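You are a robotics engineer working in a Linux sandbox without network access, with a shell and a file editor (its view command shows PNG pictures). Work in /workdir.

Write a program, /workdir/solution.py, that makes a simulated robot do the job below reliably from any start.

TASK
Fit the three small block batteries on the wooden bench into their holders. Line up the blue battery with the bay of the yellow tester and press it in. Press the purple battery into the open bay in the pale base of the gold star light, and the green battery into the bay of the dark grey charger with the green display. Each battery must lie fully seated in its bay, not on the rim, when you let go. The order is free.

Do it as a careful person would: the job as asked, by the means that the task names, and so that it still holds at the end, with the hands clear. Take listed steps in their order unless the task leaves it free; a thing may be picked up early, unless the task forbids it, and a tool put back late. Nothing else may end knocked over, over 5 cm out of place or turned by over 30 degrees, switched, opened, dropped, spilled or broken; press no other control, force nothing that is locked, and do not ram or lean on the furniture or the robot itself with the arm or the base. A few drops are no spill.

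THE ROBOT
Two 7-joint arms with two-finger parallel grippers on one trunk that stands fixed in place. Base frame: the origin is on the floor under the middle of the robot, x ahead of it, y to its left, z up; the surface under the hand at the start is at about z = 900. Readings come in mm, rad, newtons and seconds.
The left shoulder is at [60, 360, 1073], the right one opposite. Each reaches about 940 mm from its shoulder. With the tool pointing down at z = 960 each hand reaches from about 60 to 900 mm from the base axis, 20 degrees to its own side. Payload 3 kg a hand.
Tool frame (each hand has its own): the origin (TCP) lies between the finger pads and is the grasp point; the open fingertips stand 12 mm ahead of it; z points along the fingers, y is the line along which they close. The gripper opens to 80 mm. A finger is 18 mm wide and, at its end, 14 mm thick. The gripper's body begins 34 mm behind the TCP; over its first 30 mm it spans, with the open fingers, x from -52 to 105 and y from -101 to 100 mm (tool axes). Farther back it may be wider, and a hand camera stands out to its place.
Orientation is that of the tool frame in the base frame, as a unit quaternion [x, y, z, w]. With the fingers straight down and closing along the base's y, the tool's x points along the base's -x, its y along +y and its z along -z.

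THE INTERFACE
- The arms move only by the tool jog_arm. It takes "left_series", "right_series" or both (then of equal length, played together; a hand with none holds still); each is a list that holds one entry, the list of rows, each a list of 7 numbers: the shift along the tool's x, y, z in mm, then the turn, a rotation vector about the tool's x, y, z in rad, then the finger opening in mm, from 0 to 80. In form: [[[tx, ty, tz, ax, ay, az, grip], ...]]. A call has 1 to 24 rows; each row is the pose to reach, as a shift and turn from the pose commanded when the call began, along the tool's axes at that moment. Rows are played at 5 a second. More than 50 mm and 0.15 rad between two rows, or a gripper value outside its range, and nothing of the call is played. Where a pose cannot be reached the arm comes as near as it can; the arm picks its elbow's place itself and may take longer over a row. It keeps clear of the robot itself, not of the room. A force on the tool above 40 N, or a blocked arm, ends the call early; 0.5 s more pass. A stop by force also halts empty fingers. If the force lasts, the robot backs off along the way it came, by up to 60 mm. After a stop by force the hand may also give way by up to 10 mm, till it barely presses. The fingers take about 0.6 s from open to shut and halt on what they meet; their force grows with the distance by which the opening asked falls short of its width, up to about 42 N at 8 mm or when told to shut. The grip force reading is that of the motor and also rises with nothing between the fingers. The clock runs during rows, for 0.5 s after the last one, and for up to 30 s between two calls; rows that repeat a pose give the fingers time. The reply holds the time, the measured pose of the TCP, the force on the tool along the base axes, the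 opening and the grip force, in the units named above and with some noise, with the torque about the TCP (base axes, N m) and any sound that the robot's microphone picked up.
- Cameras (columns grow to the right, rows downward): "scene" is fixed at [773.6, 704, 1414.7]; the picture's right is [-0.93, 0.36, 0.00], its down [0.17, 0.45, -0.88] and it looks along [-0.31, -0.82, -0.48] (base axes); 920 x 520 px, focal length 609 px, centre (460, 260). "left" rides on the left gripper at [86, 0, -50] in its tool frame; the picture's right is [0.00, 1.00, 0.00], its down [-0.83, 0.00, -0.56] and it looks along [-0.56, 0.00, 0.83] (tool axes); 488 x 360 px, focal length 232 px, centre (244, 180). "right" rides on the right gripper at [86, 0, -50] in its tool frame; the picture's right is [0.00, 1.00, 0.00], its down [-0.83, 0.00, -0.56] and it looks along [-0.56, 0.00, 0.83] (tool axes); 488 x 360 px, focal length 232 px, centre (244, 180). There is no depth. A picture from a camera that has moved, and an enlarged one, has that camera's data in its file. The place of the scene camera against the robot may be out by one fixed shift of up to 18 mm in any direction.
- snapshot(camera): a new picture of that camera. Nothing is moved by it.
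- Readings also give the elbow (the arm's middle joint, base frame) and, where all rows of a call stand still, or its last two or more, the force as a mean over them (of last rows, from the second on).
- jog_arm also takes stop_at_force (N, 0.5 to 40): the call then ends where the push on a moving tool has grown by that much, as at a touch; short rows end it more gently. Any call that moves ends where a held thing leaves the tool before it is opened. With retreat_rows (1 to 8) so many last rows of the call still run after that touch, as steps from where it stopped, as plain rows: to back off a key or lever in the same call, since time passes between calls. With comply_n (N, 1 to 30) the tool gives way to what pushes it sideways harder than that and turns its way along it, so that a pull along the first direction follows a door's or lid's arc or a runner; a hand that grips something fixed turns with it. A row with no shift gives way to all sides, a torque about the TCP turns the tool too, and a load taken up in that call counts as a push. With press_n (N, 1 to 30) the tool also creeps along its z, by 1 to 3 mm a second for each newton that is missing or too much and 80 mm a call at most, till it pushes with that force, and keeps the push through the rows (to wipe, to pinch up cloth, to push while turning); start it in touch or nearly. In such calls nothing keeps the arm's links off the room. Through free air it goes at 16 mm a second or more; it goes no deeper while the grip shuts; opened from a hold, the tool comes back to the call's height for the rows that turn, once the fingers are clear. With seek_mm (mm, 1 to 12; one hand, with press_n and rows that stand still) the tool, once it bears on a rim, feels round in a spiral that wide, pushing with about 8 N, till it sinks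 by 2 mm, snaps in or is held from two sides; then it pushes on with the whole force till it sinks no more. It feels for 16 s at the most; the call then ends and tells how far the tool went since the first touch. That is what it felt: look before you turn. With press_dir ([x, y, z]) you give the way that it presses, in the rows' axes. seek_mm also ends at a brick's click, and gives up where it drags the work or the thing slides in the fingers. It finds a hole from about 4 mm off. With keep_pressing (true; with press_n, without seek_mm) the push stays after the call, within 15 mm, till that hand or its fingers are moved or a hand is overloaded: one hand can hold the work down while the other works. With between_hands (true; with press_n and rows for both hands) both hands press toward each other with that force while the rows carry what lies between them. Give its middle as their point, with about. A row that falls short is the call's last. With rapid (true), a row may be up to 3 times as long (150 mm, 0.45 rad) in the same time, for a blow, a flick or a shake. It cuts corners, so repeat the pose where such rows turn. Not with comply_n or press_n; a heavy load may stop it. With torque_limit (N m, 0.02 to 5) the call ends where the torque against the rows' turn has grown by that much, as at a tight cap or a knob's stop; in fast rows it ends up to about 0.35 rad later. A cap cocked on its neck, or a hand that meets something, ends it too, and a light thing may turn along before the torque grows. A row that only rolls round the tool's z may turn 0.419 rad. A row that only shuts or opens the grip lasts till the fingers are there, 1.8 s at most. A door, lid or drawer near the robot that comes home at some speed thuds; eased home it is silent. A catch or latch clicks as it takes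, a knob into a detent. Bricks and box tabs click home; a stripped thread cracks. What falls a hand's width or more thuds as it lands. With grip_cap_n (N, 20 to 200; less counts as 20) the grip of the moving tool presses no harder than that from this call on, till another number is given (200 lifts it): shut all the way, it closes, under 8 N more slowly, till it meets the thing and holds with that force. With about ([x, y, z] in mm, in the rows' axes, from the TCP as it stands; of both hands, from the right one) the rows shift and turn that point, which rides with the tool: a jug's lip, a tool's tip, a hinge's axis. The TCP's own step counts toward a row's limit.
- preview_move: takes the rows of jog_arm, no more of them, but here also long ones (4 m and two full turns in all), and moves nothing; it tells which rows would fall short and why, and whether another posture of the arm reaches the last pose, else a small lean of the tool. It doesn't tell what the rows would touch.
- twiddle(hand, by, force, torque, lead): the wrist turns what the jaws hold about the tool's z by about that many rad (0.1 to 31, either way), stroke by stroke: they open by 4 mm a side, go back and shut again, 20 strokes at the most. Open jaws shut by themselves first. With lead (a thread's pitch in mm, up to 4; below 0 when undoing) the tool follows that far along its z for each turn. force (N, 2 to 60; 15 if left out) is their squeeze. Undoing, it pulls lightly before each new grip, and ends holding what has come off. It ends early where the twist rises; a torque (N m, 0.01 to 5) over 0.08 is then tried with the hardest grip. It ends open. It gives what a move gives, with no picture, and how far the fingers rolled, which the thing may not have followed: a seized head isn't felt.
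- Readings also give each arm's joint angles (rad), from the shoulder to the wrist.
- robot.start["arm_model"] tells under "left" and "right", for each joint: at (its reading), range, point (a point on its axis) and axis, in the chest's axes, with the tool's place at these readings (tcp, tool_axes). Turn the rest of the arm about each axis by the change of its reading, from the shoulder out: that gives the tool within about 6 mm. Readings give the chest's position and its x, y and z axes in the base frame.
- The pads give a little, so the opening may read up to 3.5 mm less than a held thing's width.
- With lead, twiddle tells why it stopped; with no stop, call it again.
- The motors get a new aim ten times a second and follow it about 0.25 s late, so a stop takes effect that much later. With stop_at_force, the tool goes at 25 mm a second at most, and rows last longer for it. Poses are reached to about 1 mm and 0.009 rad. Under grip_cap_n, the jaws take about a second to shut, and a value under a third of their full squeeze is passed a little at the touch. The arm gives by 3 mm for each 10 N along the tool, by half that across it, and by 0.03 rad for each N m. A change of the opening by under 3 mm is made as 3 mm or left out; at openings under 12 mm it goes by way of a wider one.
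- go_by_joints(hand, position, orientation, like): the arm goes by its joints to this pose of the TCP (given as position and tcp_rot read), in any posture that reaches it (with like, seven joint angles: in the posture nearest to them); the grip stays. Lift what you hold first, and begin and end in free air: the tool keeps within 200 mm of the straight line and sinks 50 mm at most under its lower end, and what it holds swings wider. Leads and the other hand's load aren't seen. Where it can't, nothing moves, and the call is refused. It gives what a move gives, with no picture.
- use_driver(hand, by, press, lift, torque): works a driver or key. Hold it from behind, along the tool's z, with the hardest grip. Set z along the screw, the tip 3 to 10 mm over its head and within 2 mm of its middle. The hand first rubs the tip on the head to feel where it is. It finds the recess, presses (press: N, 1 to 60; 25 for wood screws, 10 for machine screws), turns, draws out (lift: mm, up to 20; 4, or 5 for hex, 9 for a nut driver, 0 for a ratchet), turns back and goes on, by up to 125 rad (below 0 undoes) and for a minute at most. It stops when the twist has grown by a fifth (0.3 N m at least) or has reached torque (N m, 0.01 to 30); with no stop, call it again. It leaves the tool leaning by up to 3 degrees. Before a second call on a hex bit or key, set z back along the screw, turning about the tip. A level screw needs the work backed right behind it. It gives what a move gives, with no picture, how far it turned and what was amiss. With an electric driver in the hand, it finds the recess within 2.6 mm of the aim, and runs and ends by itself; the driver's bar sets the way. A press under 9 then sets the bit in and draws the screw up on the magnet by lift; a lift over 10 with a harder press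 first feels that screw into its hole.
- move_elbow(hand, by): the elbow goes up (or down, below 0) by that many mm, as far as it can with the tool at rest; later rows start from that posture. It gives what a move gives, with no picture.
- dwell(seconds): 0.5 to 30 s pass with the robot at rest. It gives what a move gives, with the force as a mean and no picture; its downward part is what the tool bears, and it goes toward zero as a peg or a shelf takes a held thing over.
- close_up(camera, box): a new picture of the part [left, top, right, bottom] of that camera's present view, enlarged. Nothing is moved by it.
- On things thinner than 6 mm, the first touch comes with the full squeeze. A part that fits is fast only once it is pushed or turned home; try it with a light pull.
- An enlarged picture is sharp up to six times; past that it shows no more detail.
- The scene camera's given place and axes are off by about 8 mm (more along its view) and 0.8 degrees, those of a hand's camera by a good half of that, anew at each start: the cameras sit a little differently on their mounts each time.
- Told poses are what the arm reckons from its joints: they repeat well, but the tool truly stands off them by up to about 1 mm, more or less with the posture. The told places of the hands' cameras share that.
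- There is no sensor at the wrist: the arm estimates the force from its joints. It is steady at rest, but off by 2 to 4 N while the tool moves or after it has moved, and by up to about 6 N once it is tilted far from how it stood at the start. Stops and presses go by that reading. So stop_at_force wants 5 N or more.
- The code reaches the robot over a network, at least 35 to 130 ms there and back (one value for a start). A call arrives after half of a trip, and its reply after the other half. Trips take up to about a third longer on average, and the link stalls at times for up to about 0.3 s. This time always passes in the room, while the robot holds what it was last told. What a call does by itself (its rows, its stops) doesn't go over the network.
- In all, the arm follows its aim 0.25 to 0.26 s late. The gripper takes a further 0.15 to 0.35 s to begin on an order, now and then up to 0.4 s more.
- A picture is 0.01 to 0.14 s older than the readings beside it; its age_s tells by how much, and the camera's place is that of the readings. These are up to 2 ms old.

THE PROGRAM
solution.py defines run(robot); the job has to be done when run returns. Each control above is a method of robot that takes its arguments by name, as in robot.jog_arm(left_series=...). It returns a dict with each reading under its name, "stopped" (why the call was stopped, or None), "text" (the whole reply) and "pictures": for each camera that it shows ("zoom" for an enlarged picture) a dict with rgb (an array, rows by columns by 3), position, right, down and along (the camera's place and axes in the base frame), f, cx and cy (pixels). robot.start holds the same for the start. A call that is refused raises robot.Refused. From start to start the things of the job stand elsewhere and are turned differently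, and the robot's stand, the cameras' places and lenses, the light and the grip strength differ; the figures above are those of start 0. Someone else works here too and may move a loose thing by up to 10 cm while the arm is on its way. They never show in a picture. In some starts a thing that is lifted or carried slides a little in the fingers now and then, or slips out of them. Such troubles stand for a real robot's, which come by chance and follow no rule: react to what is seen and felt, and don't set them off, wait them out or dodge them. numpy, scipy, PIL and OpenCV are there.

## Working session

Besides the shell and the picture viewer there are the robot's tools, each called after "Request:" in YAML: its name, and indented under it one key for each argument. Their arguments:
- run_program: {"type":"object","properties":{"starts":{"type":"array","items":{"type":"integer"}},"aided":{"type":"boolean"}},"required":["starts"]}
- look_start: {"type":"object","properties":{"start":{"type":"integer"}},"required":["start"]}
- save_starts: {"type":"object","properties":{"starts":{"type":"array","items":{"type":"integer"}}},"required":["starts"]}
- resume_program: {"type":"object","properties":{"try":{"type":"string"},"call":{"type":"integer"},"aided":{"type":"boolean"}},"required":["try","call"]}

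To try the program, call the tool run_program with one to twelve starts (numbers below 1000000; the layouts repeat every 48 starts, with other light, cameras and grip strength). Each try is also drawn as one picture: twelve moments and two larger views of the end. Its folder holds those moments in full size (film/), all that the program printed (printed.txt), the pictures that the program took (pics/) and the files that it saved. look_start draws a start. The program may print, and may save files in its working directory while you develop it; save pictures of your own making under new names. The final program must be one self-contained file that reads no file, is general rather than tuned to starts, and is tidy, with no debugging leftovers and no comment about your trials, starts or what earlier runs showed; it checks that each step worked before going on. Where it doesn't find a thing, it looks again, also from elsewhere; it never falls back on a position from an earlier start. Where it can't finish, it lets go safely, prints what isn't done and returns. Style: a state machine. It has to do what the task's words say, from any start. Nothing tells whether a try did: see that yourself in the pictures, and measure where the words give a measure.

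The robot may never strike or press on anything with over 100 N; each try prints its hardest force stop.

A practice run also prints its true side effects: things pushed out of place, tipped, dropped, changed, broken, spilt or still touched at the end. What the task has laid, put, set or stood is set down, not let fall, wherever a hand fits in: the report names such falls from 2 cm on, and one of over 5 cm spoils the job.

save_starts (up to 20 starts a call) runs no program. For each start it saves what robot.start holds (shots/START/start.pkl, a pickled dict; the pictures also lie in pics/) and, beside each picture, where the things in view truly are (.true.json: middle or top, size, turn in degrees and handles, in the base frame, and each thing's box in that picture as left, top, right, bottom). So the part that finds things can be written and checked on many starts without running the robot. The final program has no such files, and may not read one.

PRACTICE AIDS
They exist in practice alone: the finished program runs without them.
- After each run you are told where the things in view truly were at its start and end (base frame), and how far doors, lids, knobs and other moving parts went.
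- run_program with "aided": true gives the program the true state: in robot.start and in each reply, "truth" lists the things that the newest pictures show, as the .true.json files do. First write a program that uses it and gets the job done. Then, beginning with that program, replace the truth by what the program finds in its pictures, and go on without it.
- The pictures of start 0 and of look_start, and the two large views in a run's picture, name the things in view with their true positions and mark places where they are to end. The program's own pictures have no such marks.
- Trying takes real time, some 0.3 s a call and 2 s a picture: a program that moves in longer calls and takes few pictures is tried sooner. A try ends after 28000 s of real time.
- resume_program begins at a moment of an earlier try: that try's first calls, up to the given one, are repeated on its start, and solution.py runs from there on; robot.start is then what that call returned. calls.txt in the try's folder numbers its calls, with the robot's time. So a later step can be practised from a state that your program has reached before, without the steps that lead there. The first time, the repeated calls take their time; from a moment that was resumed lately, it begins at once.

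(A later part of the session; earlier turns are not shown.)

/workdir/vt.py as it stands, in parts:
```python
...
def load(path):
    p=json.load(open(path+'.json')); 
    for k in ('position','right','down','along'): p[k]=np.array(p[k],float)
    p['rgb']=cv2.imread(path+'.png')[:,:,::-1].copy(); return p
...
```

View /workdir/v/a.png

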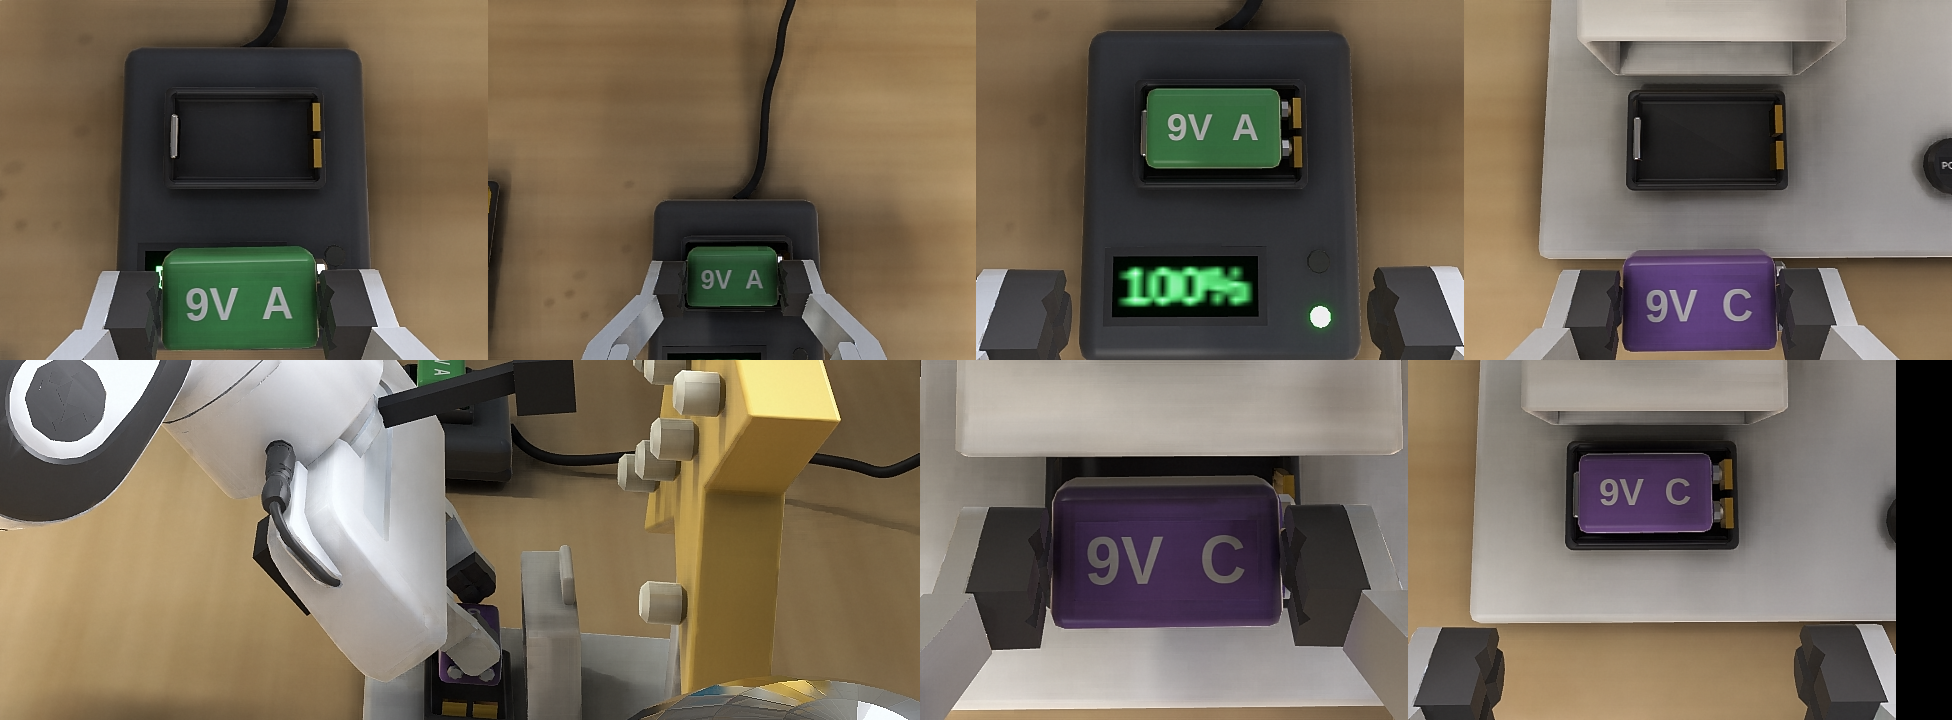

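```bash
cd /workdir
cat > lib1.py <<'E'
import numpy as np, json
from scipy.spatial.transform import Rotation as Rot
def log(*a):
    with open('log.txt','a') as f: print(*a,file=f)
def axes(yaw,tilt):
    a,t=np.radians([yaw,tilt]); e=np.array([np.cos(a),np.sin(a),0]); up=np.array([0,0,1.])
    x=np.cos(t)*e+np.sin(t)*up; z=np.sin(t)*e-np.cos(t)*up
    return np.stack([x,np.cross(z,x),z],1)
class Hand:
    def __init__(s,robot,side):
        s.r=robot; s.side=side; s.read(robot.start); s.grip=80
        s.cp,s.cR=s.p,s.R; s.pose=np.array([*s.p,180 if side=='left' else -180,0.])
    def read(s,o):
        s.o=o; s.p=np.array(o[s.side+'_position']); s.R=Rot.from_quat(o[s.side+'_tcp_rot']).as_matrix()
    def go(s,pose,grip=None,step=45):
        if grip is not None: s.grip=grip
        pose=np.array(pose,float); d=pose-s.pose
        n=max(1,int(np.ceil(max(np.linalg.norm(d[:3])/step,np.hypot(d[3],d[4])/8))))
        way=[s.pose+d*k/n for k in range(1,n+1)]
        for i in range(0,n,20):
            w=way[i:i+20]
            rows=[[*map(float,s.cR.T@(q[:3]-s.cp)),*map(float,Rot.from_matrix(s.cR.T@axes(*q[3:])).as_rotvec()),s.grip] for q in w]
            o=s.r.jog_arm(**{s.side+'_series':[rows]}); s.read(o)
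            s.pose=w[-1]; s.cp,s.cR=w[-1][:3],axes(*w[-1][3:])
            if o['stopped'] or 'out of reach' in o['text']:
                log('trouble',pose,o['text']); s.cp,s.cR=s.p,s.R; s.pose=np.array([*s.p,*w[-1][3:]]); return False
        log(s.side,np.round(pose),np.round(s.p-s.cp,1),round(np.linalg.norm(Rot.from_matrix(s.R.T@s.cR).as_rotvec()),3),o[s.side+'_joint angles'])
        return True
    def cam(s):
        st=s.r.start['pictures'][s.side]
        return dict(position=s.p+s.R@np.array([86,0,-50.]),right=s.R@np.array([0,1,0.]),down=s.R@np.array([-0.827,0,-0.562]),along=s.R@np.array([-0.562,0,0.827]),f=st['f'],cx=st['cx'],cy=st['cy'])
    def zoom(s,P,half):
        pic=s.cam(); d=np.array(P,float)-pic['position']; z=d@pic['along']
        u,v=pic['cx']+pic['f']*(d@pic['right'])/z,pic['cy']+pic['f']*(d@pic['down'])/z
        h=min(180,max(30,half*pic['f']/z)); w=h*488/360
        if not(0<u<488 and 0<v<360): return None
        u=np.clip(u,w,488-w); v=np.clip(v,h,360-h)
        return s.r.close_up(camera=s.side,box=[int(u-w),int(v-h),int(u+w),int(v+h)])['pictures']['zoom']
E
cat > solution.py <<'E'
import sys,pickle; sys.path.insert(0,'/workdir')
from lib1 import *
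def run(robot):
    T={}
    for t in robot.start['truth']: T.setdefault(t['name'],[]).append(t)
    bays=dict(blue=T['battery tester bay'][0],purple=T['star light battery bay'][0],green=T['battery charger bay'][0])
    bats=dict(zip(('blue','purple','green'),T['rechargeable battery']))
    D=dict(bays=bays,bats=bats,pics=[])
    H={s:Hand(robot,s) for s in('left','right')}
    def keep(kind,name,h,pic):
        if pic is not None: D['pics'].append(dict(kind=kind,name=name,side=h.side,tp=h.p,tR=h.R,w=h.o[h.side+'_gripper_width'],**pic))
    for s,h in H.items(): keep('start',None,h,robot.start['pictures'][s])
    for s,y in(('left',200),('right',-250)):
        h=H[s]; h.go([640,y,1130,0,42])
        keep('survey',None,h,robot.snapshot(camera=s)['pictures'][s])
    for c in bays:
        h=H['left' if bays[c]['top'][1]>0 else 'right']; keep('farbay',c,h,h.zoom(bays[c]['top'],60))
        h=H['left' if bats[c]['centre'][1]>0 else 'right']; keep('farbat',c,h,h.zoom(bats[c]['centre'],50))
    H['right'].go([500,-420,1150,0,42])
    for s,cols in(('left',['blue']),('right',['green','purple'])):
        h=H[s]
        for c in cols:
            b=bays[c]['top']
            h.go([b[0]-55,b[1],1030,0,42]); h.go([b[0]-55,b[1],b[2]+45,0,42]); keep('bay',c,h,h.zoom(np.array(b)+[-20,0,15],52))
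            h.go([b[0]-55,b[1],1030,0,42])
            b=bats[c]['centre']
            if b[0]<740 and np.hypot(b[0]-60,b[1]-(360 if s=='left' else -360))<740:
                y=(bats[c]['yaw']%180)*(1 if s=='left' else -1) if s=='left' else -(-bats[c]['yaw']%180)
                h.go([b[0],b[1],1030,y,0]); h.go([b[0],b[1],975,y,0]); keep('bat',c,h,h.zoom(b,45)); h.go([b[0],b[1],1030,y,0])
        h.go([640,300 if s=='left' else -200,1030,0,42]); keep('fingers',None,h,h.zoom(h.p,42))
        h.go(h.pose,grip=30); keep('fingers',None,h,h.zoom(h.p,42))
        h.go([500,420 if s=='left' else -420,1150,0,42],grip=80)
    pickle.dump(D,open('data.pkl','wb'))
E
```

```text
(no output)
```

Request:
run_program:
  starts: [50,53,56,59,62,64,69,71,73,81,87,93]
  aided: true

```text
start 50: the program ran to its end; ended at 58 s after 47 calls; force stops 0; side effects: none; picture: runs/012_start50/film.png
truly, at the start (base frame, mm): rechargeable battery middle [587.0, 89.0, 908.0], turned 57.0 degrees; battery tester bay top [853.0, 150.0, 930.0], turned -90.0 degrees; rechargeable battery middle [578.0, -441.0, 908.0], turned 134.0 degrees; star light battery bay top [843.0, -345.0, 922.0], turned -90.0 degrees; rechargeable battery middle [592.0, -34.0, 908.0], turned -66.0 degrees; battery charger bay top [830.0, -60.0, 932.0], turned -90.0 degrees; star marquee light power switch middle [833.0, -440.0, 923.0], slid to -0.0 (shut 0.0, open 2.0); star light battery lid middle [880.0, -345.0, 954.0], turned to 85.0 degrees (shut 0.0, open 85.0); battery tester test key middle [762.0, 150.0, 931.0], slid to -0.0 (shut 0.0, open 2.0); hire bench second drawer middle [701.0, -193.0, 797.0], slid to 0.0 (shut 0.0, open 320.0); star marquee light middle [878.0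, -380.0, 1075.0], turned -90.0 degrees
truly, at the end (base frame, mm): rechargeable battery middle [587.0, 89.0, 908.0], turned 57.0 degrees; battery tester bay top [853.0, 150.0, 930.0], turned -90.0 degrees; rechargeable battery middle [578.0, -441.0, 908.0], turned 134.0 degrees; star light battery bay top [843.0, -345.0, 922.0], turned -90.0 degrees; rechargeable battery middle [559.0, -129.0, 908.0], turned -68.0 degrees; battery charger bay top [830.0, -60.0, 932.0], turned -90.0 degrees; bubble mix beaker middle [618.0, 550.0, 970.0], turned 180.0 degrees; bubble wand wheel middle [873.0, 470.0, 1060.0], turned to 0.0 degrees (shut 0.0, open 360.0); star marquee light power switch middle [833.0, -440.0, 923.0], slid to -0.0 (shut 0.0, open 2.0); bubble feed cup middle [843.0, 470.0, 951.0], turned 180.0 degrees; star marquee light middle [878.0, -380.0, 1075.0], turned -90.0 degrees; star light battery lid middle [880.0, -345.0, 954.0], turned to 85.0 degrees (shut 0.0, open 85.0); battery tester test key middle [762.0, 150.0, 931.0], slid to -0.0 (shut 0.0, open 2.0); bubble machine power switch middle [938.0, 410.0, 1103.0], slid to -0.0 (shut 0.0, open 2.0)
truly, parts that move: star marquee light power switch slides from 0 (shut) to 2 (open) mm: -0 at the start, -0 to -0 on the way, -0 at the end; star light battery lid turns from 0 (shut) to 85 (open) degrees: 85 at the start, 85 to 85 on the way, 85 at the end; battery tester test key slides from 0 (shut) to 2 (open) mm: -0 at the start, -0 to -0 on the way, -0 at the end; hire bench second drawer slides from 0 (shut) to 320 (open) mm: 0 at the start, 0 to 0 on the way, 0 at the end; hire bench first drawer slides from 0 (shut) to 320 (open) mm: 0 at the start, 0 to 0 on the way, 0 at the end; bubble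 wand wheel turns from 0 (shut) to 360 (open) degrees: 0 at the start, 0 to 0 on the way, 0 at the end; bubble machine power switch slides from 0 (shut) to 2 (open) mm: -0 at the start, -0 to -0 on the way, -0 at the end; mirror ball globe turns from 0 (shut) to 360 (open) degrees: -0 at the start, -0 to -0 on the way, -0 at the end

start 53: the program ran to its end; ended at 61 s after 49 calls; force stops 0; side effects: none; picture: runs/012_start53/film.png
truly, at the start (base frame, mm): rechargeable battery middle [649.0, 292.0, 908.0], turned 28.0 degrees; battery tester bay top [853.0, 150.0, 930.0], turned -90.0 degrees; rechargeable battery middle [533.0, -251.0, 908.0], turned 108.0 degrees; star light battery bay top [843.0, -345.0, 922.0], turned -90.0 degrees; rechargeable battery middle [676.0, 9.0, 908.0], turned -172.0 degrees; battery charger bay top [830.0, -60.0, 932.0], turned -90.0 degrees; battery tester test key middle [762.0, 150.0, 931.0], slid to -0.0 (shut 0.0, open 2.0); battery tester middle [808.0, 150.0, 921.0], turned -90.0 degrees; star marquee light middle [878.0, -380.0, 1075.0], turned -90.0 degrees; star light battery lid middle [880.0, -345.0, 954.0], turned to 85.0 degrees (shut 0.0, open 85.0); battery charger middle [810.0, -60.0, 922.0], turned -90.0 degrees; bubble machine power switch middle [938.0, 410.0, 1103.0], slid to -0.0 (shut 0.0, open 2.0); bubble wand wheel middle [873.0, 470.0, 1060.0], turned to 0.0 degrees (shut 0.0, open 360.0); hire bench second drawer middle [701.0, -193.0, 797.0], slid to 0.0 (shut 0.0, open 320.0); star marquee light power switch middle [833.0, -440.0, 923.0], slid to -0.0 (shut 0.0, open 2.0); bubble feed cup middle [843.0, 470.0, 951.0], turned 180.0 degrees
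truly, at the end (base frame, mm): rechargeable battery middle [649.0, 292.0, 908.0], turned 28.0 degrees; battery tester bay top [853.0, 150.0, 930.0], turned -90.0 degrees; rechargeable battery middle [533.0, -251.0, 908.0], turned 108.0 degrees; star light battery bay top [843.0, -345.0, 922.0], turned -90.0 degrees; rechargeable battery middle [676.0, 9.0, 908.0], turned -172.0 degrees; battery charger bay top [830.0, -60.0, 932.0], turned -90.0 degrees; bubble mix beaker middle [618.0, 550.0, 970.0], turned 180.0 degrees; bubble wand wheel middle [873.0, 470.0, 1060.0], turned to 0.0 degrees (shut 0.0, open 360.0); star marquee light power switch middle [833.0, -440.0, 923.0], slid to -0.0 (shut 0.0, open 2.0); bubble feed cup middle [843.0, 470.0, 951.0], turned 180.0 degrees; hire bench first drawer middle [701.0, 342.0, 797.0], slid to 0.0 (shut 0.0, open 320.0); star marquee light middle [878.0, -380.0, 1075.0], turned -90.0 degrees; battery tester test key middle [762.0, 150.0, 931.0], slid to -0.0 (shut 0.0, open 2.0); bubble machine power switch middle [938.0, 410.0, 1103.0], slid to -0.0 (shut 0.0, open 2.0)
truly, parts that move: battery tester test key slides from 0 (shut) to 2 (open) mm: -0 at the start, -0 to -0 on the way, -0 at the end; star light battery lid turns from 0 (shut) to 85 (open) degrees: 85 at the start, 85 to 85 on the way, 85 at the end; bubble machine power switch slides from 0 (shut) to 2 (open) mm: -0 at the start, -0 to -0 on the way, -0 at the end; bubble wand wheel turns from 0 (shut) to 360 (open) degrees: 0 at the start, 0 to 0 on the way, 0 at the end; hire bench second drawer slides from 0 (shut) to 320 (open) mm: 0 at the start, 0 to 0 on the way, 0 at the end; star marquee light power switch slides from 0 (shut) to 2 (open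) mm: -0 at the start, -0 to -0 on the way, -0 at the end; hire bench first drawer slides from 0 (shut) to 320 (open) mm: 0 at the start, 0 to 0 on the way, 0 at the end; mirror ball power switch slides from 0 (shut) to 2 (open) mm: -0 at the start, -0 to -0 on the way, -0 at the end

start 56: the program ran to its end; ended at 51 s after 43 calls; force stops 0; side effects: none; picture: runs/012_start56/film.png
truly, at the start (base frame, mm): rechargeable battery middle [544.0, 397.0, 908.0], turned 2.0 degrees; battery tester bay top [853.0, 250.0, 930.0], turned -90.0 degrees; rechargeable battery middle [571.0, -239.0, 908.0], turned 127.0 degrees; star light battery bay top [843.0, -245.0, 922.0], turned -90.0 degrees; rechargeable battery middle [822.0, 138.0, 908.0], turned -20.0 degrees; battery charger bay top [830.0, 40.0, 932.0], turned -90.0 degrees; battery tester test key middle [762.0, 250.0, 931.0], slid to -0.0 (shut 0.0, open 2.0); battery tester middle [808.0, 250.0, 921.0], turned -90.0 degrees; star marquee light middle [878.0, -280.0, 1075.0], turned -90.0 degrees; star light battery lid middle [880.0, -245.0, 954.0], turned to 85.0 degrees (shut 0.0, open 85.0); star marquee light power switch middle [833.0, -340.0, 923.0], slid to -0.0 (shut 0.0, open 2.0); bubble wand wheel middle [873.0, 570.0, 1060.0], turned to 0.0 degrees (shut 0.0, open 360.0); battery charger middle [810.0, 40.0, 922.0], turned -90.0 degrees
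truly, at the end (base frame, mm): rechargeable battery middle [544.0, 397.0, 908.0], turned 2.0 degrees; battery tester bay top [853.0, 250.0, 930.0], turned -90.0 degrees; rechargeable battery middle [571.0, -239.0, 908.0], turned 127.0 degrees; star light battery bay top [843.0, -245.0, 922.0], turned -90.0 degrees; rechargeable battery middle [822.0, 138.0, 908.0], turned -20.0 degrees; battery charger bay top [830.0, 40.0, 932.0], turned -90.0 degrees; battery tester test key middle [762.0, 250.0, 931.0], slid to -0.0 (shut 0.0, open 2.0); hire bench first drawer middle [701.0, 442.0, 797.0], slid to 0.0 (shut 0.0, open 320.0); star marquee light power switch middle [833.0, -340.0, 923.0], slid to -0.0 (shut 0.0, open 2.0); bubble wand wheel middle [873.0, 570.0, 1060.0], turned to 0.0 degrees (shut 0.0, open 360.0); battery tester middle [808.0, 250.0, 921.0], turned -90.0 degrees; bubble feed cup middle [843.0, 570.0, 951.0], turned 180.0 degrees
truly, parts that move: battery tester test key slides from 0 (shut) to 2 (open) mm: -0 at the start, -0 to -0 on the way, -0 at the end; star light battery lid turns from 0 (shut) to 85 (open) degrees: 85 at the start, 85 to 85 on the way, 85 at the end; star marquee light power switch slides from 0 (shut) to 2 (open) mm: -0 at the start, -0 to -0 on the way, -0 at the end; bubble wand wheel turns from 0 (shut) to 360 (open) degrees: 0 at the start, 0 to 0 on the way, 0 at the end; hire bench first drawer slides from 0 (shut) to 320 (open) mm: 0 at the start, 0 to 0 on the way, 0 at the end; hire bench second drawer slides from 0 (shut) to 320 (open) mm: 0 at the start, 0 to 0 on the way, 0 at the end; mirror ball globe turns from 0 (shut) to 360 (open) degrees: -0 at the start, -0 to -0 on the way, -0 at the end

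start 59: the program ran to its end; ended at 55 s after 45 calls; force stops 0; side effects: none; picture: runs/012_start59/film.png
truly, at the start (base frame, mm): rechargeable battery middle [809.0, 289.0, 908.0], turned -165.0 degrees; battery tester bay top [853.0, 200.0, 930.0], turned -90.0 degrees; rechargeable battery middle [682.0, 32.0, 908.0], turned 168.0 degrees; star light battery bay top [843.0, -295.0, 922.0], turned -90.0 degrees; rechargeable battery middle [635.0, -157.0, 908.0], turned -169.0 degrees; battery charger bay top [830.0, -10.0, 932.0], turned -90.0 degrees; battery tester test key middle [762.0, 200.0, 931.0], slid to -0.0 (shut 0.0, open 2.0); battery tester middle [808.0, 200.0, 921.0], turned -90.0 degrees; star marquee light middle [878.0, -330.0, 1075.0], turned -90.0 degrees; star light battery lid middle [880.0, -295.0, 954.0], turned to 85.0 degrees (shut 0.0, open 85.0); star marquee light power switch middle [833.0, -390.0, 923.0], slid to -0.0 (shut 0.0, open 2.0); bubble wand wheel middle [873.0, 520.0, 1060.0], turned to 0.0 degrees (shut 0.0, open 360.0); hire bench second drawer middle [701.0, -143.0, 797.0], slid to 0.0 (shut 0.0, open 320.0); battery charger middle [810.0, -10.0, 922.0], turned -90.0 degrees
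truly, at the end (base frame, mm): rechargeable battery middle [809.0, 289.0, 908.0], turned -165.0 degrees; battery tester bay top [853.0, 200.0, 930.0], turned -90.0 degrees; rechargeable battery middle [682.0, 32.0, 908.0], turned 168.0 degrees; star light battery bay top [843.0, -295.0, 922.0], turned -90.0 degrees; rechargeable battery middle [635.0, -157.0, 908.0], turned -169.0 degrees; battery charger bay top [830.0, -10.0, 932.0], turned -90.0 degrees; star marquee light power switch middle [833.0, -390.0, 923.0], slid to -0.0 (shut 0.0, open 2.0); battery tester test key middle [762.0, 200.0, 931.0], slid to -0.0 (shut 0.0, open 2.0); bubble feed cup middle [843.0, 520.0, 951.0], turned 180.0 degrees; star marquee light middle [878.0, -330.0, 1075.0], turned -90.0 degrees; star light battery lid middle [880.0, -295.0, 954.0], turned to 85.0 degrees (shut 0.0, open 85.0); battery tester middle [808.0, 200.0, 921.0], turned -90.0 degrees
truly, parts that move: battery tester test key slides from 0 (shut) to 2 (open) mm: -0 at the start, -0 to -0 on the way, -0 at the end; star light battery lid turns from 0 (shut) to 85 (open) degrees: 85 at the start, 85 to 85 on the way, 85 at the end; star marquee light power switch slides from 0 (shut) to 2 (open) mm: -0 at the start, -0 to -0 on the way, -0 at the end; bubble wand wheel turns from 0 (shut) to 360 (open) degrees: 0 at the start, 0 to 0 on the way, 0 at the end; hire bench second drawer slides from 0 (shut) to 320 (open) mm: 0 at the start, 0 to 0 on the way, 0 at the end; hire bench first drawer slides from 0 (shut) to 320 (open) mm: 0 at the start, 0 to 0 on the way, 0 at the end; mirror ball power switch slides from 0 (shut) to 2 (open) mm: -0 at the start, -0 to -0 on the way, -0 at the end; mirror ball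 globe turns from 0 (shut) to 360 (open) degrees: -0 at the start, -0 to -0 on the way, -0 at the end

start 62: the program ran to its end; ended at 59 s after 47 calls; force stops 0; side effects: none; picture: runs/012_start62/film.png
truly, at the start (base frame, mm): rechargeable battery middle [648.0, 254.0, 908.0], turned 8.0 degrees; battery tester bay top [803.0, 150.0, 930.0], turned -90.0 degrees; rechargeable battery middle [679.0, -477.0, 908.0], turned 71.0 degrees; star light battery bay top [793.0, -345.0, 922.0], turned -90.0 degrees; rechargeable battery middle [627.0, -223.0, 908.0], turned -67.0 degrees; battery charger bay top [780.0, -60.0, 932.0], turned -90.0 degrees; battery tester test key middle [712.0, 150.0, 931.0], slid to -0.0 (shut 0.0, open 2.0); battery tester middle [758.0, 150.0, 921.0], turned -90.0 degrees; battery charger middle [760.0, -60.0, 922.0], turned -90.0 degrees; hire bench first drawer middle [651.0, 342.0, 797.0], slid to 0.0 (shut 0.0, open 320.0); bubble machine power switch middle [888.0, 410.0, 1103.0], slid to -0.0 (shut 0.0, open 2.0); bubble wand wheel middle [823.0, 470.0, 1060.0], turned to 0.0 degrees (shut 0.0, open 360.0)
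truly, at the end (base frame, mm): rechargeable battery middle [648.0, 254.0, 908.0], turned 8.0 degrees; battery tester bay top [803.0, 150.0, 930.0], turned -90.0 degrees; rechargeable battery middle [679.0, -477.0, 908.0], turned 71.0 degrees; star light battery bay top [793.0, -345.0, 922.0], turned -90.0 degrees; rechargeable battery middle [627.0, -223.0, 908.0], turned -67.0 degrees; battery charger bay top [780.0, -60.0, 932.0], turned -90.0 degrees; bubble mix beaker middle [568.0, 550.0, 970.0], turned 180.0 degrees; bubble wand wheel middle [823.0, 470.0, 1060.0], turned to 0.0 degrees (shut 0.0, open 360.0); bubble feed cup middle [793.0, 470.0, 951.0], turned -180.0 degrees; star marquee light power switch middle [783.0, -440.0, 923.0], slid to -0.0 (shut 0.0, open 2.0); star marquee light middle [828.0, -380.0, 1075.0], turned -90.0 degrees; bubble machine power switch middle [888.0, 410.0, 1103.0], slid to -0.0 (shut 0.0, open 2.0); star light battery lid middle [831.0, -345.0, 954.0], turned to 85.0 degrees (shut 0.0, open 85.0); battery tester test key middle [712.0, 150.0, 931.0], slid to -0.0 (shut 0.0, open 2.0); bubble machine middle [848.0, 470.0, 1000.0], turned -90.0 degrees; battery tester middle [758.0, 150.0, 921.0], turned -90.0 degrees
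truly, parts that move: battery tester test key slides from 0 (shut) to 2 (open) mm: -0 at the start, -0 to -0 on the way, -0 at the end; hire bench first drawer slides from 0 (shut) to 320 (open) mm: 0 at the start, 0 to 0 on the way, 0 at the end; bubble machine power switch slides from 0 (shut) to 2 (open) mm: -0 at the start, -0 to -0 on the way, -0 at the end; bubble wand wheel turns from 0 (shut) to 360 (open) degrees: 0 at the start, 0 to 0 on the way, 0 at the end; star light battery lid turns from 0 (shut) to 85 (open) degrees: 85 at the start, 85 to 85 on the way, 85 at the end; star marquee light power switch slides from 0 (shut) to 2 (open) mm: -0 at the start, -0 to -0 on the way, -0 at the end; hire bench second drawer slides from 0 (shut) to 320 (open) mm: 0 at the start, 0 to 0 on the way, 0 at the end; mirror ball globe turns from 0 (shut) to 360 (open) degrees: -0 at the start, -0 to -0 on the way, -0 at the end

start 64: the program ran to its end; ended at 49 s after 43 calls; force stops 0; side effects: none; picture: runs/012_start64/film.png
truly, at the start (base frame, mm): rechargeable battery middle [549.0, 425.0, 908.0], turned 92.0 degrees; battery tester bay top [853.0, 250.0, 930.0], turned -90.0 degrees; rechargeable battery middle [859.0, -96.0, 908.0], turned -26.0 degrees; star light battery bay top [843.0, -245.0, 922.0], turned -90.0 degrees; rechargeable battery middle [553.0, 108.0, 908.0], turned -1.0 degrees; battery charger bay top [830.0, 40.0, 932.0], turned -90.0 degrees; star light battery lid middle [880.0, -245.0, 954.0], turned to 85.0 degrees (shut 0.0, open 85.0); star marquee light middle [878.0, -280.0, 1075.0], turned -90.0 degrees; hire bench second drawer middle [701.0, -93.0, 797.0], slid to 0.0 (shut 0.0, open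 320.0); bubble mix beaker middle [618.0, 650.0, 970.0], turned 180.0 degrees; battery tester test key middle [762.0, 250.0, 931.0], slid to -0.0 (shut 0.0, open 2.0); battery charger middle [810.0, 40.0, 922.0], turned -90.0 degrees; star marquee light power switch middle [833.0, -340.0, 923.0], slid to -0.0 (shut 0.0, open 2.0); bubble wand wheel middle [873.0, 570.0, 1060.0], turned to 0.0 degrees (shut 0.0, open 360.0); bubble machine power switch middle [938.0, 510.0, 1103.0], slid to -0.0 (shut 0.0, open 2.0); battery tester middle [808.0, 250.0, 921.0], turned -90.0 degrees
truly, at the end (base frame, mm): rechargeable battery middle [549.0, 425.0, 908.0], turned 92.0 degrees; battery tester bay top [853.0, 250.0, 930.0], turned -90.0 degrees; rechargeable battery middle [859.0, -96.0, 908.0], turned -26.0 degrees; star light battery bay top [843.0, -245.0, 922.0], turned -90.0 degrees; rechargeable battery middle [553.0, 108.0, 908.0], turned -1.0 degrees; battery charger bay top [830.0, 40.0, 932.0], turned -90.0 degrees; bubble mix beaker middle [618.0, 650.0, 970.0], turned 180.0 degrees; battery tester test key middle [762.0, 250.0, 931.0], slid to -0.0 (shut 0.0, open 2.0); hire bench first drawer middle [701.0, 442.0, 797.0], slid to 0.0 (shut 0.0, open 320.0); star marquee light power switch middle [833.0, -340.0, 923.0], slid to -0.0 (shut 0.0, open 2.0); bubble wand wheel middle [873.0, 570.0, 1060.0], turned to 0.0 degrees (shut 0.0, open 360.0); battery tester middle [808.0, 250.0, 921.0], turned -90.0 degrees; bubble feed cup middle [843.0, 570.0, 951.0], turned 180.0 degrees
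truly, parts that move: star light battery lid turns from 0 (shut) to 85 (open) degrees: 85 at the start, 85 to 85 on the way, 85 at the end; hire bench second drawer slides from 0 (shut) to 320 (open) mm: 0 at the start, 0 to 0 on the way, 0 at the end; battery tester test key slides from 0 (shut) to 2 (open) mm: -0 at the start, -0 to -0 on the way, -0 at the end; star marquee light power switch slides from 0 (shut) to 2 (open) mm: -0 at the start, -0 to -0 on the way, -0 at the end; bubble wand wheel turns from 0 (shut) to 360 (open) degrees: 0 at the start, 0 to 0 on the way, 0 at the end; bubble machine power switch slides from 0 (shut) to 2 (open) mm: -0 at the start, -0 to -0 on the way, -0 at the end; hire bench first drawer slides from 0 (shut) to 320 (open) mm: 0 at the start, 0 to 0 on the way, 0 at the end

start 69: the program ran to its end; ended at 58 s after 47 calls; force stops 0; side effects: none; picture: runs/012_start69/film.png
truly, at the start (base frame, mm): rechargeable battery middle [568.0, 241.0, 908.0], turned -152.0 degrees; battery tester bay top [803.0, 150.0, 930.0], turned -90.0 degrees; rechargeable battery middle [494.0, -211.0, 908.0], turned 98.0 degrees; star light battery bay top [793.0, -345.0, 922.0], turned -90.0 degrees; rechargeable battery middle [517.0, -49.0, 908.0], turned -107.0 degrees; battery charger bay top [780.0, -60.0, 932.0], turned -90.0 degrees; battery tester test key middle [712.0, 150.0, 931.0], slid to -0.0 (shut 0.0, open 2.0); battery tester middle [758.0, 150.0, 921.0], turned -90.0 degrees; bubble machine power switch middle [888.0, 410.0, 1103.0], slid to -0.0 (shut 0.0, open 2.0); bubble wand wheel middle [823.0, 470.0, 1060.0], turned to 0.0 degrees (shut 0.0, open 360.0); bubble feed cup middle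 [793.0, 470.0, 951.0], turned -180.0 degrees; star marquee light middle [828.0, -380.0, 1075.0], turned -90.0 degrees; bubble machine middle [848.0, 470.0, 1000.0], turned -90.0 degrees; star light battery lid middle [831.0, -345.0, 954.0], turned to 85.0 degrees (shut 0.0, open 85.0); bubble mix beaker middle [568.0, 550.0, 970.0], turned 180.0 degrees; star marquee light power switch middle [783.0, -440.0, 923.0], slid to -0.0 (shut 0.0, open 2.0)
truly, at the end (base frame, mm): rechargeable battery middle [568.0, 241.0, 908.0], turned -152.0 degrees; battery tester bay top [803.0, 150.0, 930.0], turned -90.0 degrees; rechargeable battery middle [494.0, -211.0, 908.0], turned 98.0 degrees; star light battery bay top [793.0, -345.0, 922.0], turned -90.0 degrees; rechargeable battery middle [517.0, -49.0, 908.0], turned -107.0 degrees; battery charger bay top [780.0, -60.0, 932.0], turned -90.0 degrees; bubble mix beaker middle [568.0, 550.0, 970.0], turned 180.0 degrees; bubble wand wheel middle [823.0, 470.0, 1060.0], turned to 0.0 degrees (shut 0.0, open 360.0); bubble feed cup middle [793.0, 470.0, 951.0], turned -180.0 degrees; star marquee light power switch middle [783.0, -440.0, 923.0], slid to -0.0 (shut 0.0, open 2.0); star marquee light middle [828.0, -380.0, 1075.0], turned -90.0 degrees; star light battery lid middle [831.0, -345.0, 954.0], turned to 85.0 degrees (shut 0.0, open 85.0); battery tester test key middle [712.0, 150.0, 931.0], slid to -0.0 (shut 0.0, open 2.0); bubble machine middle [848.0, 470.0, 1000.0], turned -90.0 degrees; battery tester middle [758.0, 150.0, 921.0], turned -90.0 degrees; hire bench second drawer middle [651.0, -193.0, 797.0], slid to 0.0 (shut 0.0, open 320.0)
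truly, parts that move: battery tester test key slides from 0 (shut) to 2 (open) mm: -0 at the start, -0 to -0 on the way, -0 at the end; bubble machine power switch slides from 0 (shut) to 2 (open) mm: -0 at the start, -0 to -0 on the way, -0 at the end; bubble wand wheel turns from 0 (shut) to 360 (open) degrees: 0 at the start, 0 to 0 on the way, 0 at the end; star light battery lid turns from 0 (shut) to 85 (open) degrees: 85 at the start, 85 to 85 on the way, 85 at the end; star marquee light power switch slides from 0 (shut) to 2 (open) mm: -0 at the start, -0 to -0 on the way, -0 at the end; hire bench second drawer slides from 0 (shut) to 320 (open) mm: 0 at the start, 0 to 0 on the way, 0 at the end; mirror ball globe turns from 0 (shut) to 360 (open) degrees: -0 at the start, -0 to -0 on the way, -0 at the end

start 71: the program ran to its end; ended at 53 s after 43 calls; force stops 0; side effects: none; picture: runs/012_start71/film.png
truly, at the start (base frame, mm): rechargeable battery middle [880.0, 93.0, 908.0], turned 178.0 degrees; battery tester bay top [903.0, 200.0, 930.0], turned -90.0 degrees; rechargeable battery middle [653.0, 12.0, 908.0], turned -137.0 degrees; star light battery bay top [893.0, -295.0, 922.0], turned -90.0 degrees; rechargeable battery middle [687.0, -65.0, 908.0], turned 149.0 degrees; battery charger bay top [880.0, -10.0, 932.0], turned -90.0 degrees; hire bench second drawer middle [751.0, -143.0, 797.0], slid to 0.0 (shut 0.0, open 320.0); battery tester test key middle [812.0, 200.0, 931.0], slid to -0.0 (shut 0.0, open 2.0)
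truly, at the end (base frame, mm): rechargeable battery middle [880.0, 93.0, 908.0], turned 178.0 degrees; battery tester bay top [903.0, 200.0, 930.0], turned -90.0 degrees; rechargeable battery middle [653.0, 12.0, 908.0], turned -137.0 degrees; star light battery bay top [893.0, -295.0, 922.0], turned -90.0 degrees; rechargeable battery middle [754.0, -11.0, 908.0], turned 148.0 degrees; battery charger bay top [880.0, -10.0, 932.0], turned -90.0 degrees; battery tester test key middle [812.0, 200.0, 931.0], slid to -0.0 (shut 0.0, open 2.0); bubble wand wheel middle [923.0, 520.0, 1060.0], turned to 0.0 degrees (shut 0.0, open 360.0); star marquee light power switch middle [883.0, -390.0, 923.0], slid to -0.0 (shut 0.0, open 2.0)
truly, parts that move: hire bench second drawer slides from 0 (shut) to 320 (open) mm: 0 at the start, 0 to 0 on the way, 0 at the end; battery tester test key slides from 0 (shut) to 2 (open) mm: -0 at the start, -0 to -0 on the way, -0 at the end; hire bench first drawer slides from 0 (shut) to 320 (open) mm: 0 at the start, 0 to 0 on the way, 0 at the end; bubble wand wheel turns from 0 (shut) to 360 (open) degrees: 0 at the start, 0 to 0 on the way, 0 at the end; bubble machine power switch slides from 0 (shut) to 2 (open) mm: -0 at the start, -0 to -0 on the way, -0 at the end; star light battery lid turns from 0 (shut) to 85 (open) degrees: 85 at the start, 85 to 85 on the way, 85 at the end; star marquee light power switch slides from 0 (shut) to 2 (open) mm: -0 at the start, -0 to -0 on the way, -0 at the end; mirror ball globe turns from 0 (shut) to 360 (open) degrees: -0 at the start, -0 to -0 on the way, -0 at the end

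start 73: the program ran to its end; ended at 54 s after 45 calls; force stops 0; side effects: none; picture: runs/012_start73/film.png
truly, at the start (base frame, mm): rechargeable battery middle [551.0, 221.0, 908.0], turned -8.0 degrees; battery tester bay top [853.0, 200.0, 930.0], turned -90.0 degrees; rechargeable battery middle [746.0, -313.0, 908.0], turned -2.0 degrees; star light battery bay top [843.0, -295.0, 922.0], turned -90.0 degrees; rechargeable battery middle [544.0, -122.0, 908.0], turned -7.0 degrees; battery charger bay top [830.0, -10.0, 932.0], turned -90.0 degrees; battery tester test key middle [762.0, 200.0, 931.0], slid to -0.0 (shut 0.0, open 2.0); star marquee light middle [878.0, -330.0, 1075.0], turned -90.0 degrees; battery tester middle [808.0, 200.0, 921.0], turned -90.0 degrees; star light battery lid middle [880.0, -295.0, 954.0], turned to 85.0 degrees (shut 0.0, open 85.0); star marquee light power switch middle [833.0, -390.0, 923.0], slid to -0.0 (shut 0.0, open 2.0); battery charger middle [810.0, -10.0, 922.0], turned -90.0 degrees
truly, at the end (base frame, mm): rechargeable battery middle [606.0, 151.0, 908.0], turned -26.0 degrees; battery tester bay top [853.0, 200.0, 930.0], turned -90.0 degrees; rechargeable battery middle [746.0, -313.0, 908.0], turned -2.0 degrees; star light battery bay top [843.0, -295.0, 922.0], turned -90.0 degrees; rechargeable battery middle [544.0, -122.0, 908.0], turned -7.0 degrees; battery charger bay top [830.0, -10.0, 932.0], turned -90.0 degrees; star marquee light power switch middle [833.0, -390.0, 923.0], slid to -0.0 (shut 0.0, open 2.0); battery tester test key middle [762.0, 200.0, 931.0], slid to -0.0 (shut 0.0, open 2.0); bubble feed cup middle [843.0, 520.0, 951.0], turned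 180.0 degrees; star marquee light middle [878.0, -330.0, 1075.0], turned -90.0 degrees; battery tester middle [808.0, 200.0, 921.0], turned -90.0 degrees; star light battery lid middle [880.0, -295.0, 954.0], turned to 85.0 degrees (shut 0.0, open 85.0)
truly, parts that move: battery tester test key slides from 0 (shut) to 2 (open) mm: -0 at the start, -0 to -0 on the way, -0 at the end; star light battery lid turns from 0 (shut) to 85 (open) degrees: 85 at the start, 85 to 85 on the way, 85 at the end; star marquee light power switch slides from 0 (shut) to 2 (open) mm: -0 at the start, -0 to -0 on the way, -0 at the end; hire bench first drawer slides from 0 (shut) to 320 (open) mm: 0 at the start, 0 to 0 on the way, 0 at the end; bubble wand wheel turns from 0 (shut) to 360 (open) degrees: 0 at the start, 0 to 0 on the way, 0 at the end; hire bench second drawer slides from 0 (shut) to 320 (open) mm: 0 at the start, 0 to 0 on the way, 0 at the end; mirror ball globe turns from 0 (shut) to 360 (open) degrees: -0 at the start, -0 to -0 on the way, -0 at the end

start 81: the program ran to its end; ended at 65 s after 45 calls; force stops 0; side effects: none; picture: runs/012_start81/film.png
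truly, at the start (base frame, mm): rechargeable battery middle [578.0, 454.0, 908.0], turned -8.0 degrees; battery tester bay top [853.0, 250.0, 930.0], turned -90.0 degrees; rechargeable battery middle [638.0, -344.0, 908.0], turned 57.0 degrees; star light battery bay top [843.0, -245.0, 922.0], turned -90.0 degrees; rechargeable battery middle [859.0, -57.0, 908.0], turned 69.0 degrees; battery charger bay top [830.0, 40.0, 932.0], turned -90.0 degrees; star marquee light middle [878.0, -280.0, 1075.0], turned -90.0 degrees; star light battery lid middle [880.0, -245.0, 954.0], turned to 85.0 degrees (shut 0.0, open 85.0); star marquee light power switch middle [833.0, -340.0, 923.0], slid to -0.0 (shut 0.0, open 2.0); battery tester test key middle [762.0, 250.0, 931.0], slid to -0.0 (shut 0.0, open 2.0); battery tester middle [808.0, 250.0, 921.0], turned -90.0 degrees; battery charger middle [810.0, 40.0, 922.0], turned -90.0 degrees; hire bench second drawer middle [701.0, -93.0, 797.0], slid to 0.0 (shut 0.0, open 320.0)
truly, at the end (base frame, mm): rechargeable battery middle [578.0, 454.0, 908.0], turned -8.0 degrees; battery tester bay top [853.0, 250.0, 930.0], turned -90.0 degrees; rechargeable battery middle [638.0, -344.0, 908.0], turned 57.0 degrees; star light battery bay top [843.0, -245.0, 922.0], turned -90.0 degrees; rechargeable battery middle [859.0, -57.0, 908.0], turned 69.0 degrees; battery charger bay top [830.0, 40.0, 932.0], turned -90.0 degrees; bubble mix beaker middle [618.0, 650.0, 970.0], turned 180.0 degrees; battery tester test key middle [762.0, 250.0, 931.0], slid to -0.0 (shut 0.0, open 2.0); hire bench first drawer middle [701.0, 442.0, 797.0], slid to 0.0 (shut 0.0, open 320.0); star marquee light power switch middle [833.0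, -340.0, 923.0], slid to -0.0 (shut 0.0, open 2.0); bubble wand wheel middle [873.0, 570.0, 1060.0], turned to 0.0 degrees (shut 0.0, open 360.0); battery tester middle [808.0, 250.0, 921.0], turned -90.0 degrees; bubble feed cup middle [843.0, 570.0, 951.0], turned 180.0 degrees
truly, parts that move: star light battery lid turns from 0 (shut) to 85 (open) degrees: 85 at the start, 85 to 85 on the way, 85 at the end; star marquee light power switch slides from 0 (shut) to 2 (open) mm: -0 at the start, -0 to -0 on the way, -0 at the end; battery tester test key slides from 0 (shut) to 2 (open) mm: -0 at the start, -0 to -0 on the way, -0 at the end; hire bench second drawer slides from 0 (shut) to 320 (open) mm: 0 at the start, 0 to 0 on the way, 0 at the end; hire bench first drawer slides from 0 (shut) to 320 (open) mm: 0 at the start, 0 to 0 on the way, 0 at the end; bubble machine power switch slides from 0 (shut) to 2 (open) mm: -0 at the start, -0 to -0 on the way, -0 at the end; bubble wand wheel turns from 0 (shut) to 360 (open) degrees: 0 at the start, 0 to 0 on the way, 0 at the end

start 87: the program ran to its end; ended at 60 s after 43 calls; force stops 0; side effects: none; picture: runs/012_start87/film.png
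truly, at the start (base frame, mm): rechargeable battery middle [797.0, 22.0, 908.0], turned 9.0 degrees; battery tester bay top [803.0, 150.0, 930.0], turned -90.0 degrees; rechargeable battery middle [584.0, -12.0, 908.0], turned 33.0 degrees; star light battery bay top [793.0, -345.0, 922.0], turned -90.0 degrees; rechargeable battery middle [577.0, -143.0, 908.0], turned 38.0 degrees; battery charger bay top [780.0, -60.0, 932.0], turned -90.0 degrees; battery tester test key middle [712.0, 150.0, 931.0], slid to -0.0 (shut 0.0, open 2.0); battery tester middle [758.0, 150.0, 921.0], turned -90.0 degrees; battery charger middle [760.0, -60.0, 922.0], turned -90.0 degrees; hire bench second drawer middle [651.0, -193.0, 797.0], slid to 0.0 (shut 0.0, open 320.0); bubble machine power switch middle [888.0, 410.0, 1103.0], slid to -0.0 (shut 0.0, open 2.0); bubble wand wheel middle [823.0, 470.0, 1060.0], turned to 0.0 degrees (shut 0.0, open 360.0); hire bench first drawer middle [651.0, 342.0, 797.0], slid to 0.0 (shut 0.0, open 320.0); star light battery lid middle [830.0, -345.0, 954.0], turned to 85.0 degrees (shut 0.0, open 85.0); star marquee light middle [828.0, -380.0, 1075.0], turned -90.0 degrees; bubble feed cup middle [793.0, 470.0, 951.0], turned 180.0 degrees
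truly, at the end (base frame, mm): rechargeable battery middle [797.0, 22.0, 908.0], turned 9.0 degrees; battery tester bay top [803.0, 150.0, 930.0], turned -90.0 degrees; rechargeable battery middle [584.0, -12.0, 908.0], turned 33.0 degrees; star light battery bay top [793.0, -345.0, 922.0], turned -90.0 degrees; rechargeable battery middle [577.0, -143.0, 908.0], turned 38.0 degrees; battery charger bay top [780.0, -60.0, 932.0], turned -90.0 degrees; bubble mix beaker middle [568.0, 550.0, 970.0], turned 180.0 degrees; bubble wand wheel middle [823.0, 470.0, 1060.0], turned to 0.0 degrees (shut 0.0, open 360.0); bubble feed cup middle [793.0, 470.0, 951.0], turned 180.0 degrees; star marquee light power switch middle [783.0, -440.0, 923.0], slid to -0.0 (shut 0.0, open 2.0); star marquee light middle [828.0, -380.0, 1075.0], turned -90.0 degrees; bubble machine power switch middle [888.0, 410.0, 1103.0], slid to -0.0 (shut 0.0, open 2.0); star light battery lid middle [830.0, -345.0, 954.0], turned to 85.0 degrees (shut 0.0, open 85.0); battery tester test key middle [712.0, 150.0, 931.0], slid to -0.0 (shut 0.0, open 2.0); bubble machine middle [848.0, 470.0, 1000.0], turned -90.0 degrees; battery tester middle [758.0, 150.0, 921.0], turned -90.0 degrees
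truly, parts that move: battery tester test key slides from 0 (shut) to 2 (open) mm: -0 at the start, -0 to -0 on the way, -0 at the end; hire bench second drawer slides from 0 (shut) to 320 (open) mm: 0 at the start, 0 to 0 on the way, 0 at the end; bubble machine power switch slides from 0 (shut) to 2 (open) mm: -0 at the start, -0 to -0 on the way, -0 at the end; bubble wand wheel turns from 0 (shut) to 360 (open) degrees: 0 at the start, 0 to 0 on the way, 0 at the end; hire bench first drawer slides from 0 (shut) to 320 (open) mm: 0 at the start, 0 to 0 on the way, 0 at the end; star light battery lid turns from 0 (shut) to 85 (open) degrees: 85 at the start, 85 to 85 on the way, 85 at the end; star marquee light power switch slides from 0 (shut) to 2 (open) mm: -0 at the start, -0 to -0 on the way, -0 at the end

start 93: the program ran to its end; ended at 53 s after 45 calls; force stops 0; side effects: none; picture: runs/012_start93/film.png
truly, at the start (base frame, mm): rechargeable battery middle [868.0, 155.0, 908.0], turned 123.0 degrees; battery tester bay top [853.0, 250.0, 930.0], turned -90.0 degrees; rechargeable battery middle [548.0, -91.0, 908.0], turned -164.0 degrees; star light battery bay top [843.0, -245.0, 922.0], turned -90.0 degrees; rechargeable battery middle [669.0, -188.0, 908.0], turned 147.0 degrees; battery charger bay top [830.0, 40.0, 932.0], turned -90.0 degrees; battery tester test key middle [762.0, 250.0, 931.0], slid to -0.0 (shut 0.0, open 2.0); battery tester middle [808.0, 250.0, 921.0], turned -90.0 degrees; battery charger middle [810.0, 40.0, 922.0], turned -90.0 degrees; bubble machine power switch middle [938.0, 510.0, 1103.0], slid to -0.0 (shut 0.0, open 2.0); star marquee light power switch middle [833.0,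 -340.0, 923.0], slid to -0.0 (shut 0.0, open 2.0)
truly, at the end (base frame, mm): rechargeable battery middle [868.0, 155.0, 908.0], turned 123.0 degrees; battery tester bay top [853.0, 250.0, 930.0], turned -90.0 degrees; rechargeable battery middle [548.0, -91.0, 908.0], turned -164.0 degrees; star light battery bay top [843.0, -245.0, 922.0], turned -90.0 degrees; rechargeable battery middle [669.0, -188.0, 908.0], turned 147.0 degrees; battery charger bay top [830.0, 40.0, 932.0], turned -90.0 degrees; battery tester test key middle [762.0, 250.0, 931.0], slid to -0.0 (shut 0.0, open 2.0); star marquee light power switch middle [833.0, -340.0, 923.0], slid to -0.0 (shut 0.0, open 2.0); battery tester middle [808.0, 250.0, 921.0], turned -90.0 degrees; bubble feed cup middle [843.0, 570.0, 951.0], turned -180.0 degrees
truly, parts that move: battery tester test key slides from 0 (shut) to 2 (open) mm: -0 at the start, -0 to -0 on the way, -0 at the end; bubble machine power switch slides from 0 (shut) to 2 (open) mm: -0 at the start, -0 to -0 on the way, -0 at the end; star marquee light power switch slides from 0 (shut) to 2 (open) mm: -0 at the start, -0 to -0 on the way, -0 at the end; hire bench first drawer slides from 0 (shut) to 320 (open) mm: 0 at the start, 0 to 0 on the way, 0 at the end; bubble wand wheel turns from 0 (shut) to 360 (open) degrees: 0 at the start, 0 to 0 on the way, 0 at the end; hire bench second drawer slides from 0 (shut) to 320 (open) mm: 0 at the start, 0 to 0 on the way, 0 at the end; star light battery lid turns from 0 (shut) to 85 (open) degrees: 85 at the start, 85 to 85 on the way, 85 at the end; mirror ball power switch slides from 0 (shut) to 2 (open) mm: -0 at the start, -0 to -0 on the way, -0 at the end
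```

```bash
cd /workdir
grep -l trouble runs/012_*/log.txt; grep -h -A0 trouble runs/012_*/log.txt | cut -c1-120; grep -h "out of reach" runs/012_*/log.txt | cut -c1-200
cat > ds.py <<'E'
import pickle,glob,numpy as np,cv2
def sets(pat='runs/012_start*'):
    for d in sorted(glob.glob('/workdir/'+pat)):
        yield d.split('start')[-1],pickle.load(open(d+'/data.pkl','rb'))
def sheet(ims,cols,name,scale=1.0):
    ims=[cv2.resize(i,None,fx=scale,fy=scale,interpolation=cv2.INTER_AREA) for i in ims]
    h=max(i.shape[0] for i in ims); w=max(i.shape[1] for i in ims); rows=(len(ims)+cols-1)//cols
    M=np.zeros((rows*h,cols*w,3),np.uint8)
    for k,i in enumerate(ims):
        if i.ndim==2: i=np.dstack([i]*3)
        M[(k//cols)*h:(k//cols)*h+i.shape[0],(k%cols)*w:(k%cols)*w+i.shape[1]]=i
    cv2.imwrite('/workdir/v/'+name,M[:,:,::-1])
E
python3 - <<'E'
from ds import *
ims=[p['rgb'] for s,D in sets() for p in D['pics'] if p['kind']=='survey']
sheet(ims,6,'a.png',0.66)
E
```

```text
(no output)
```

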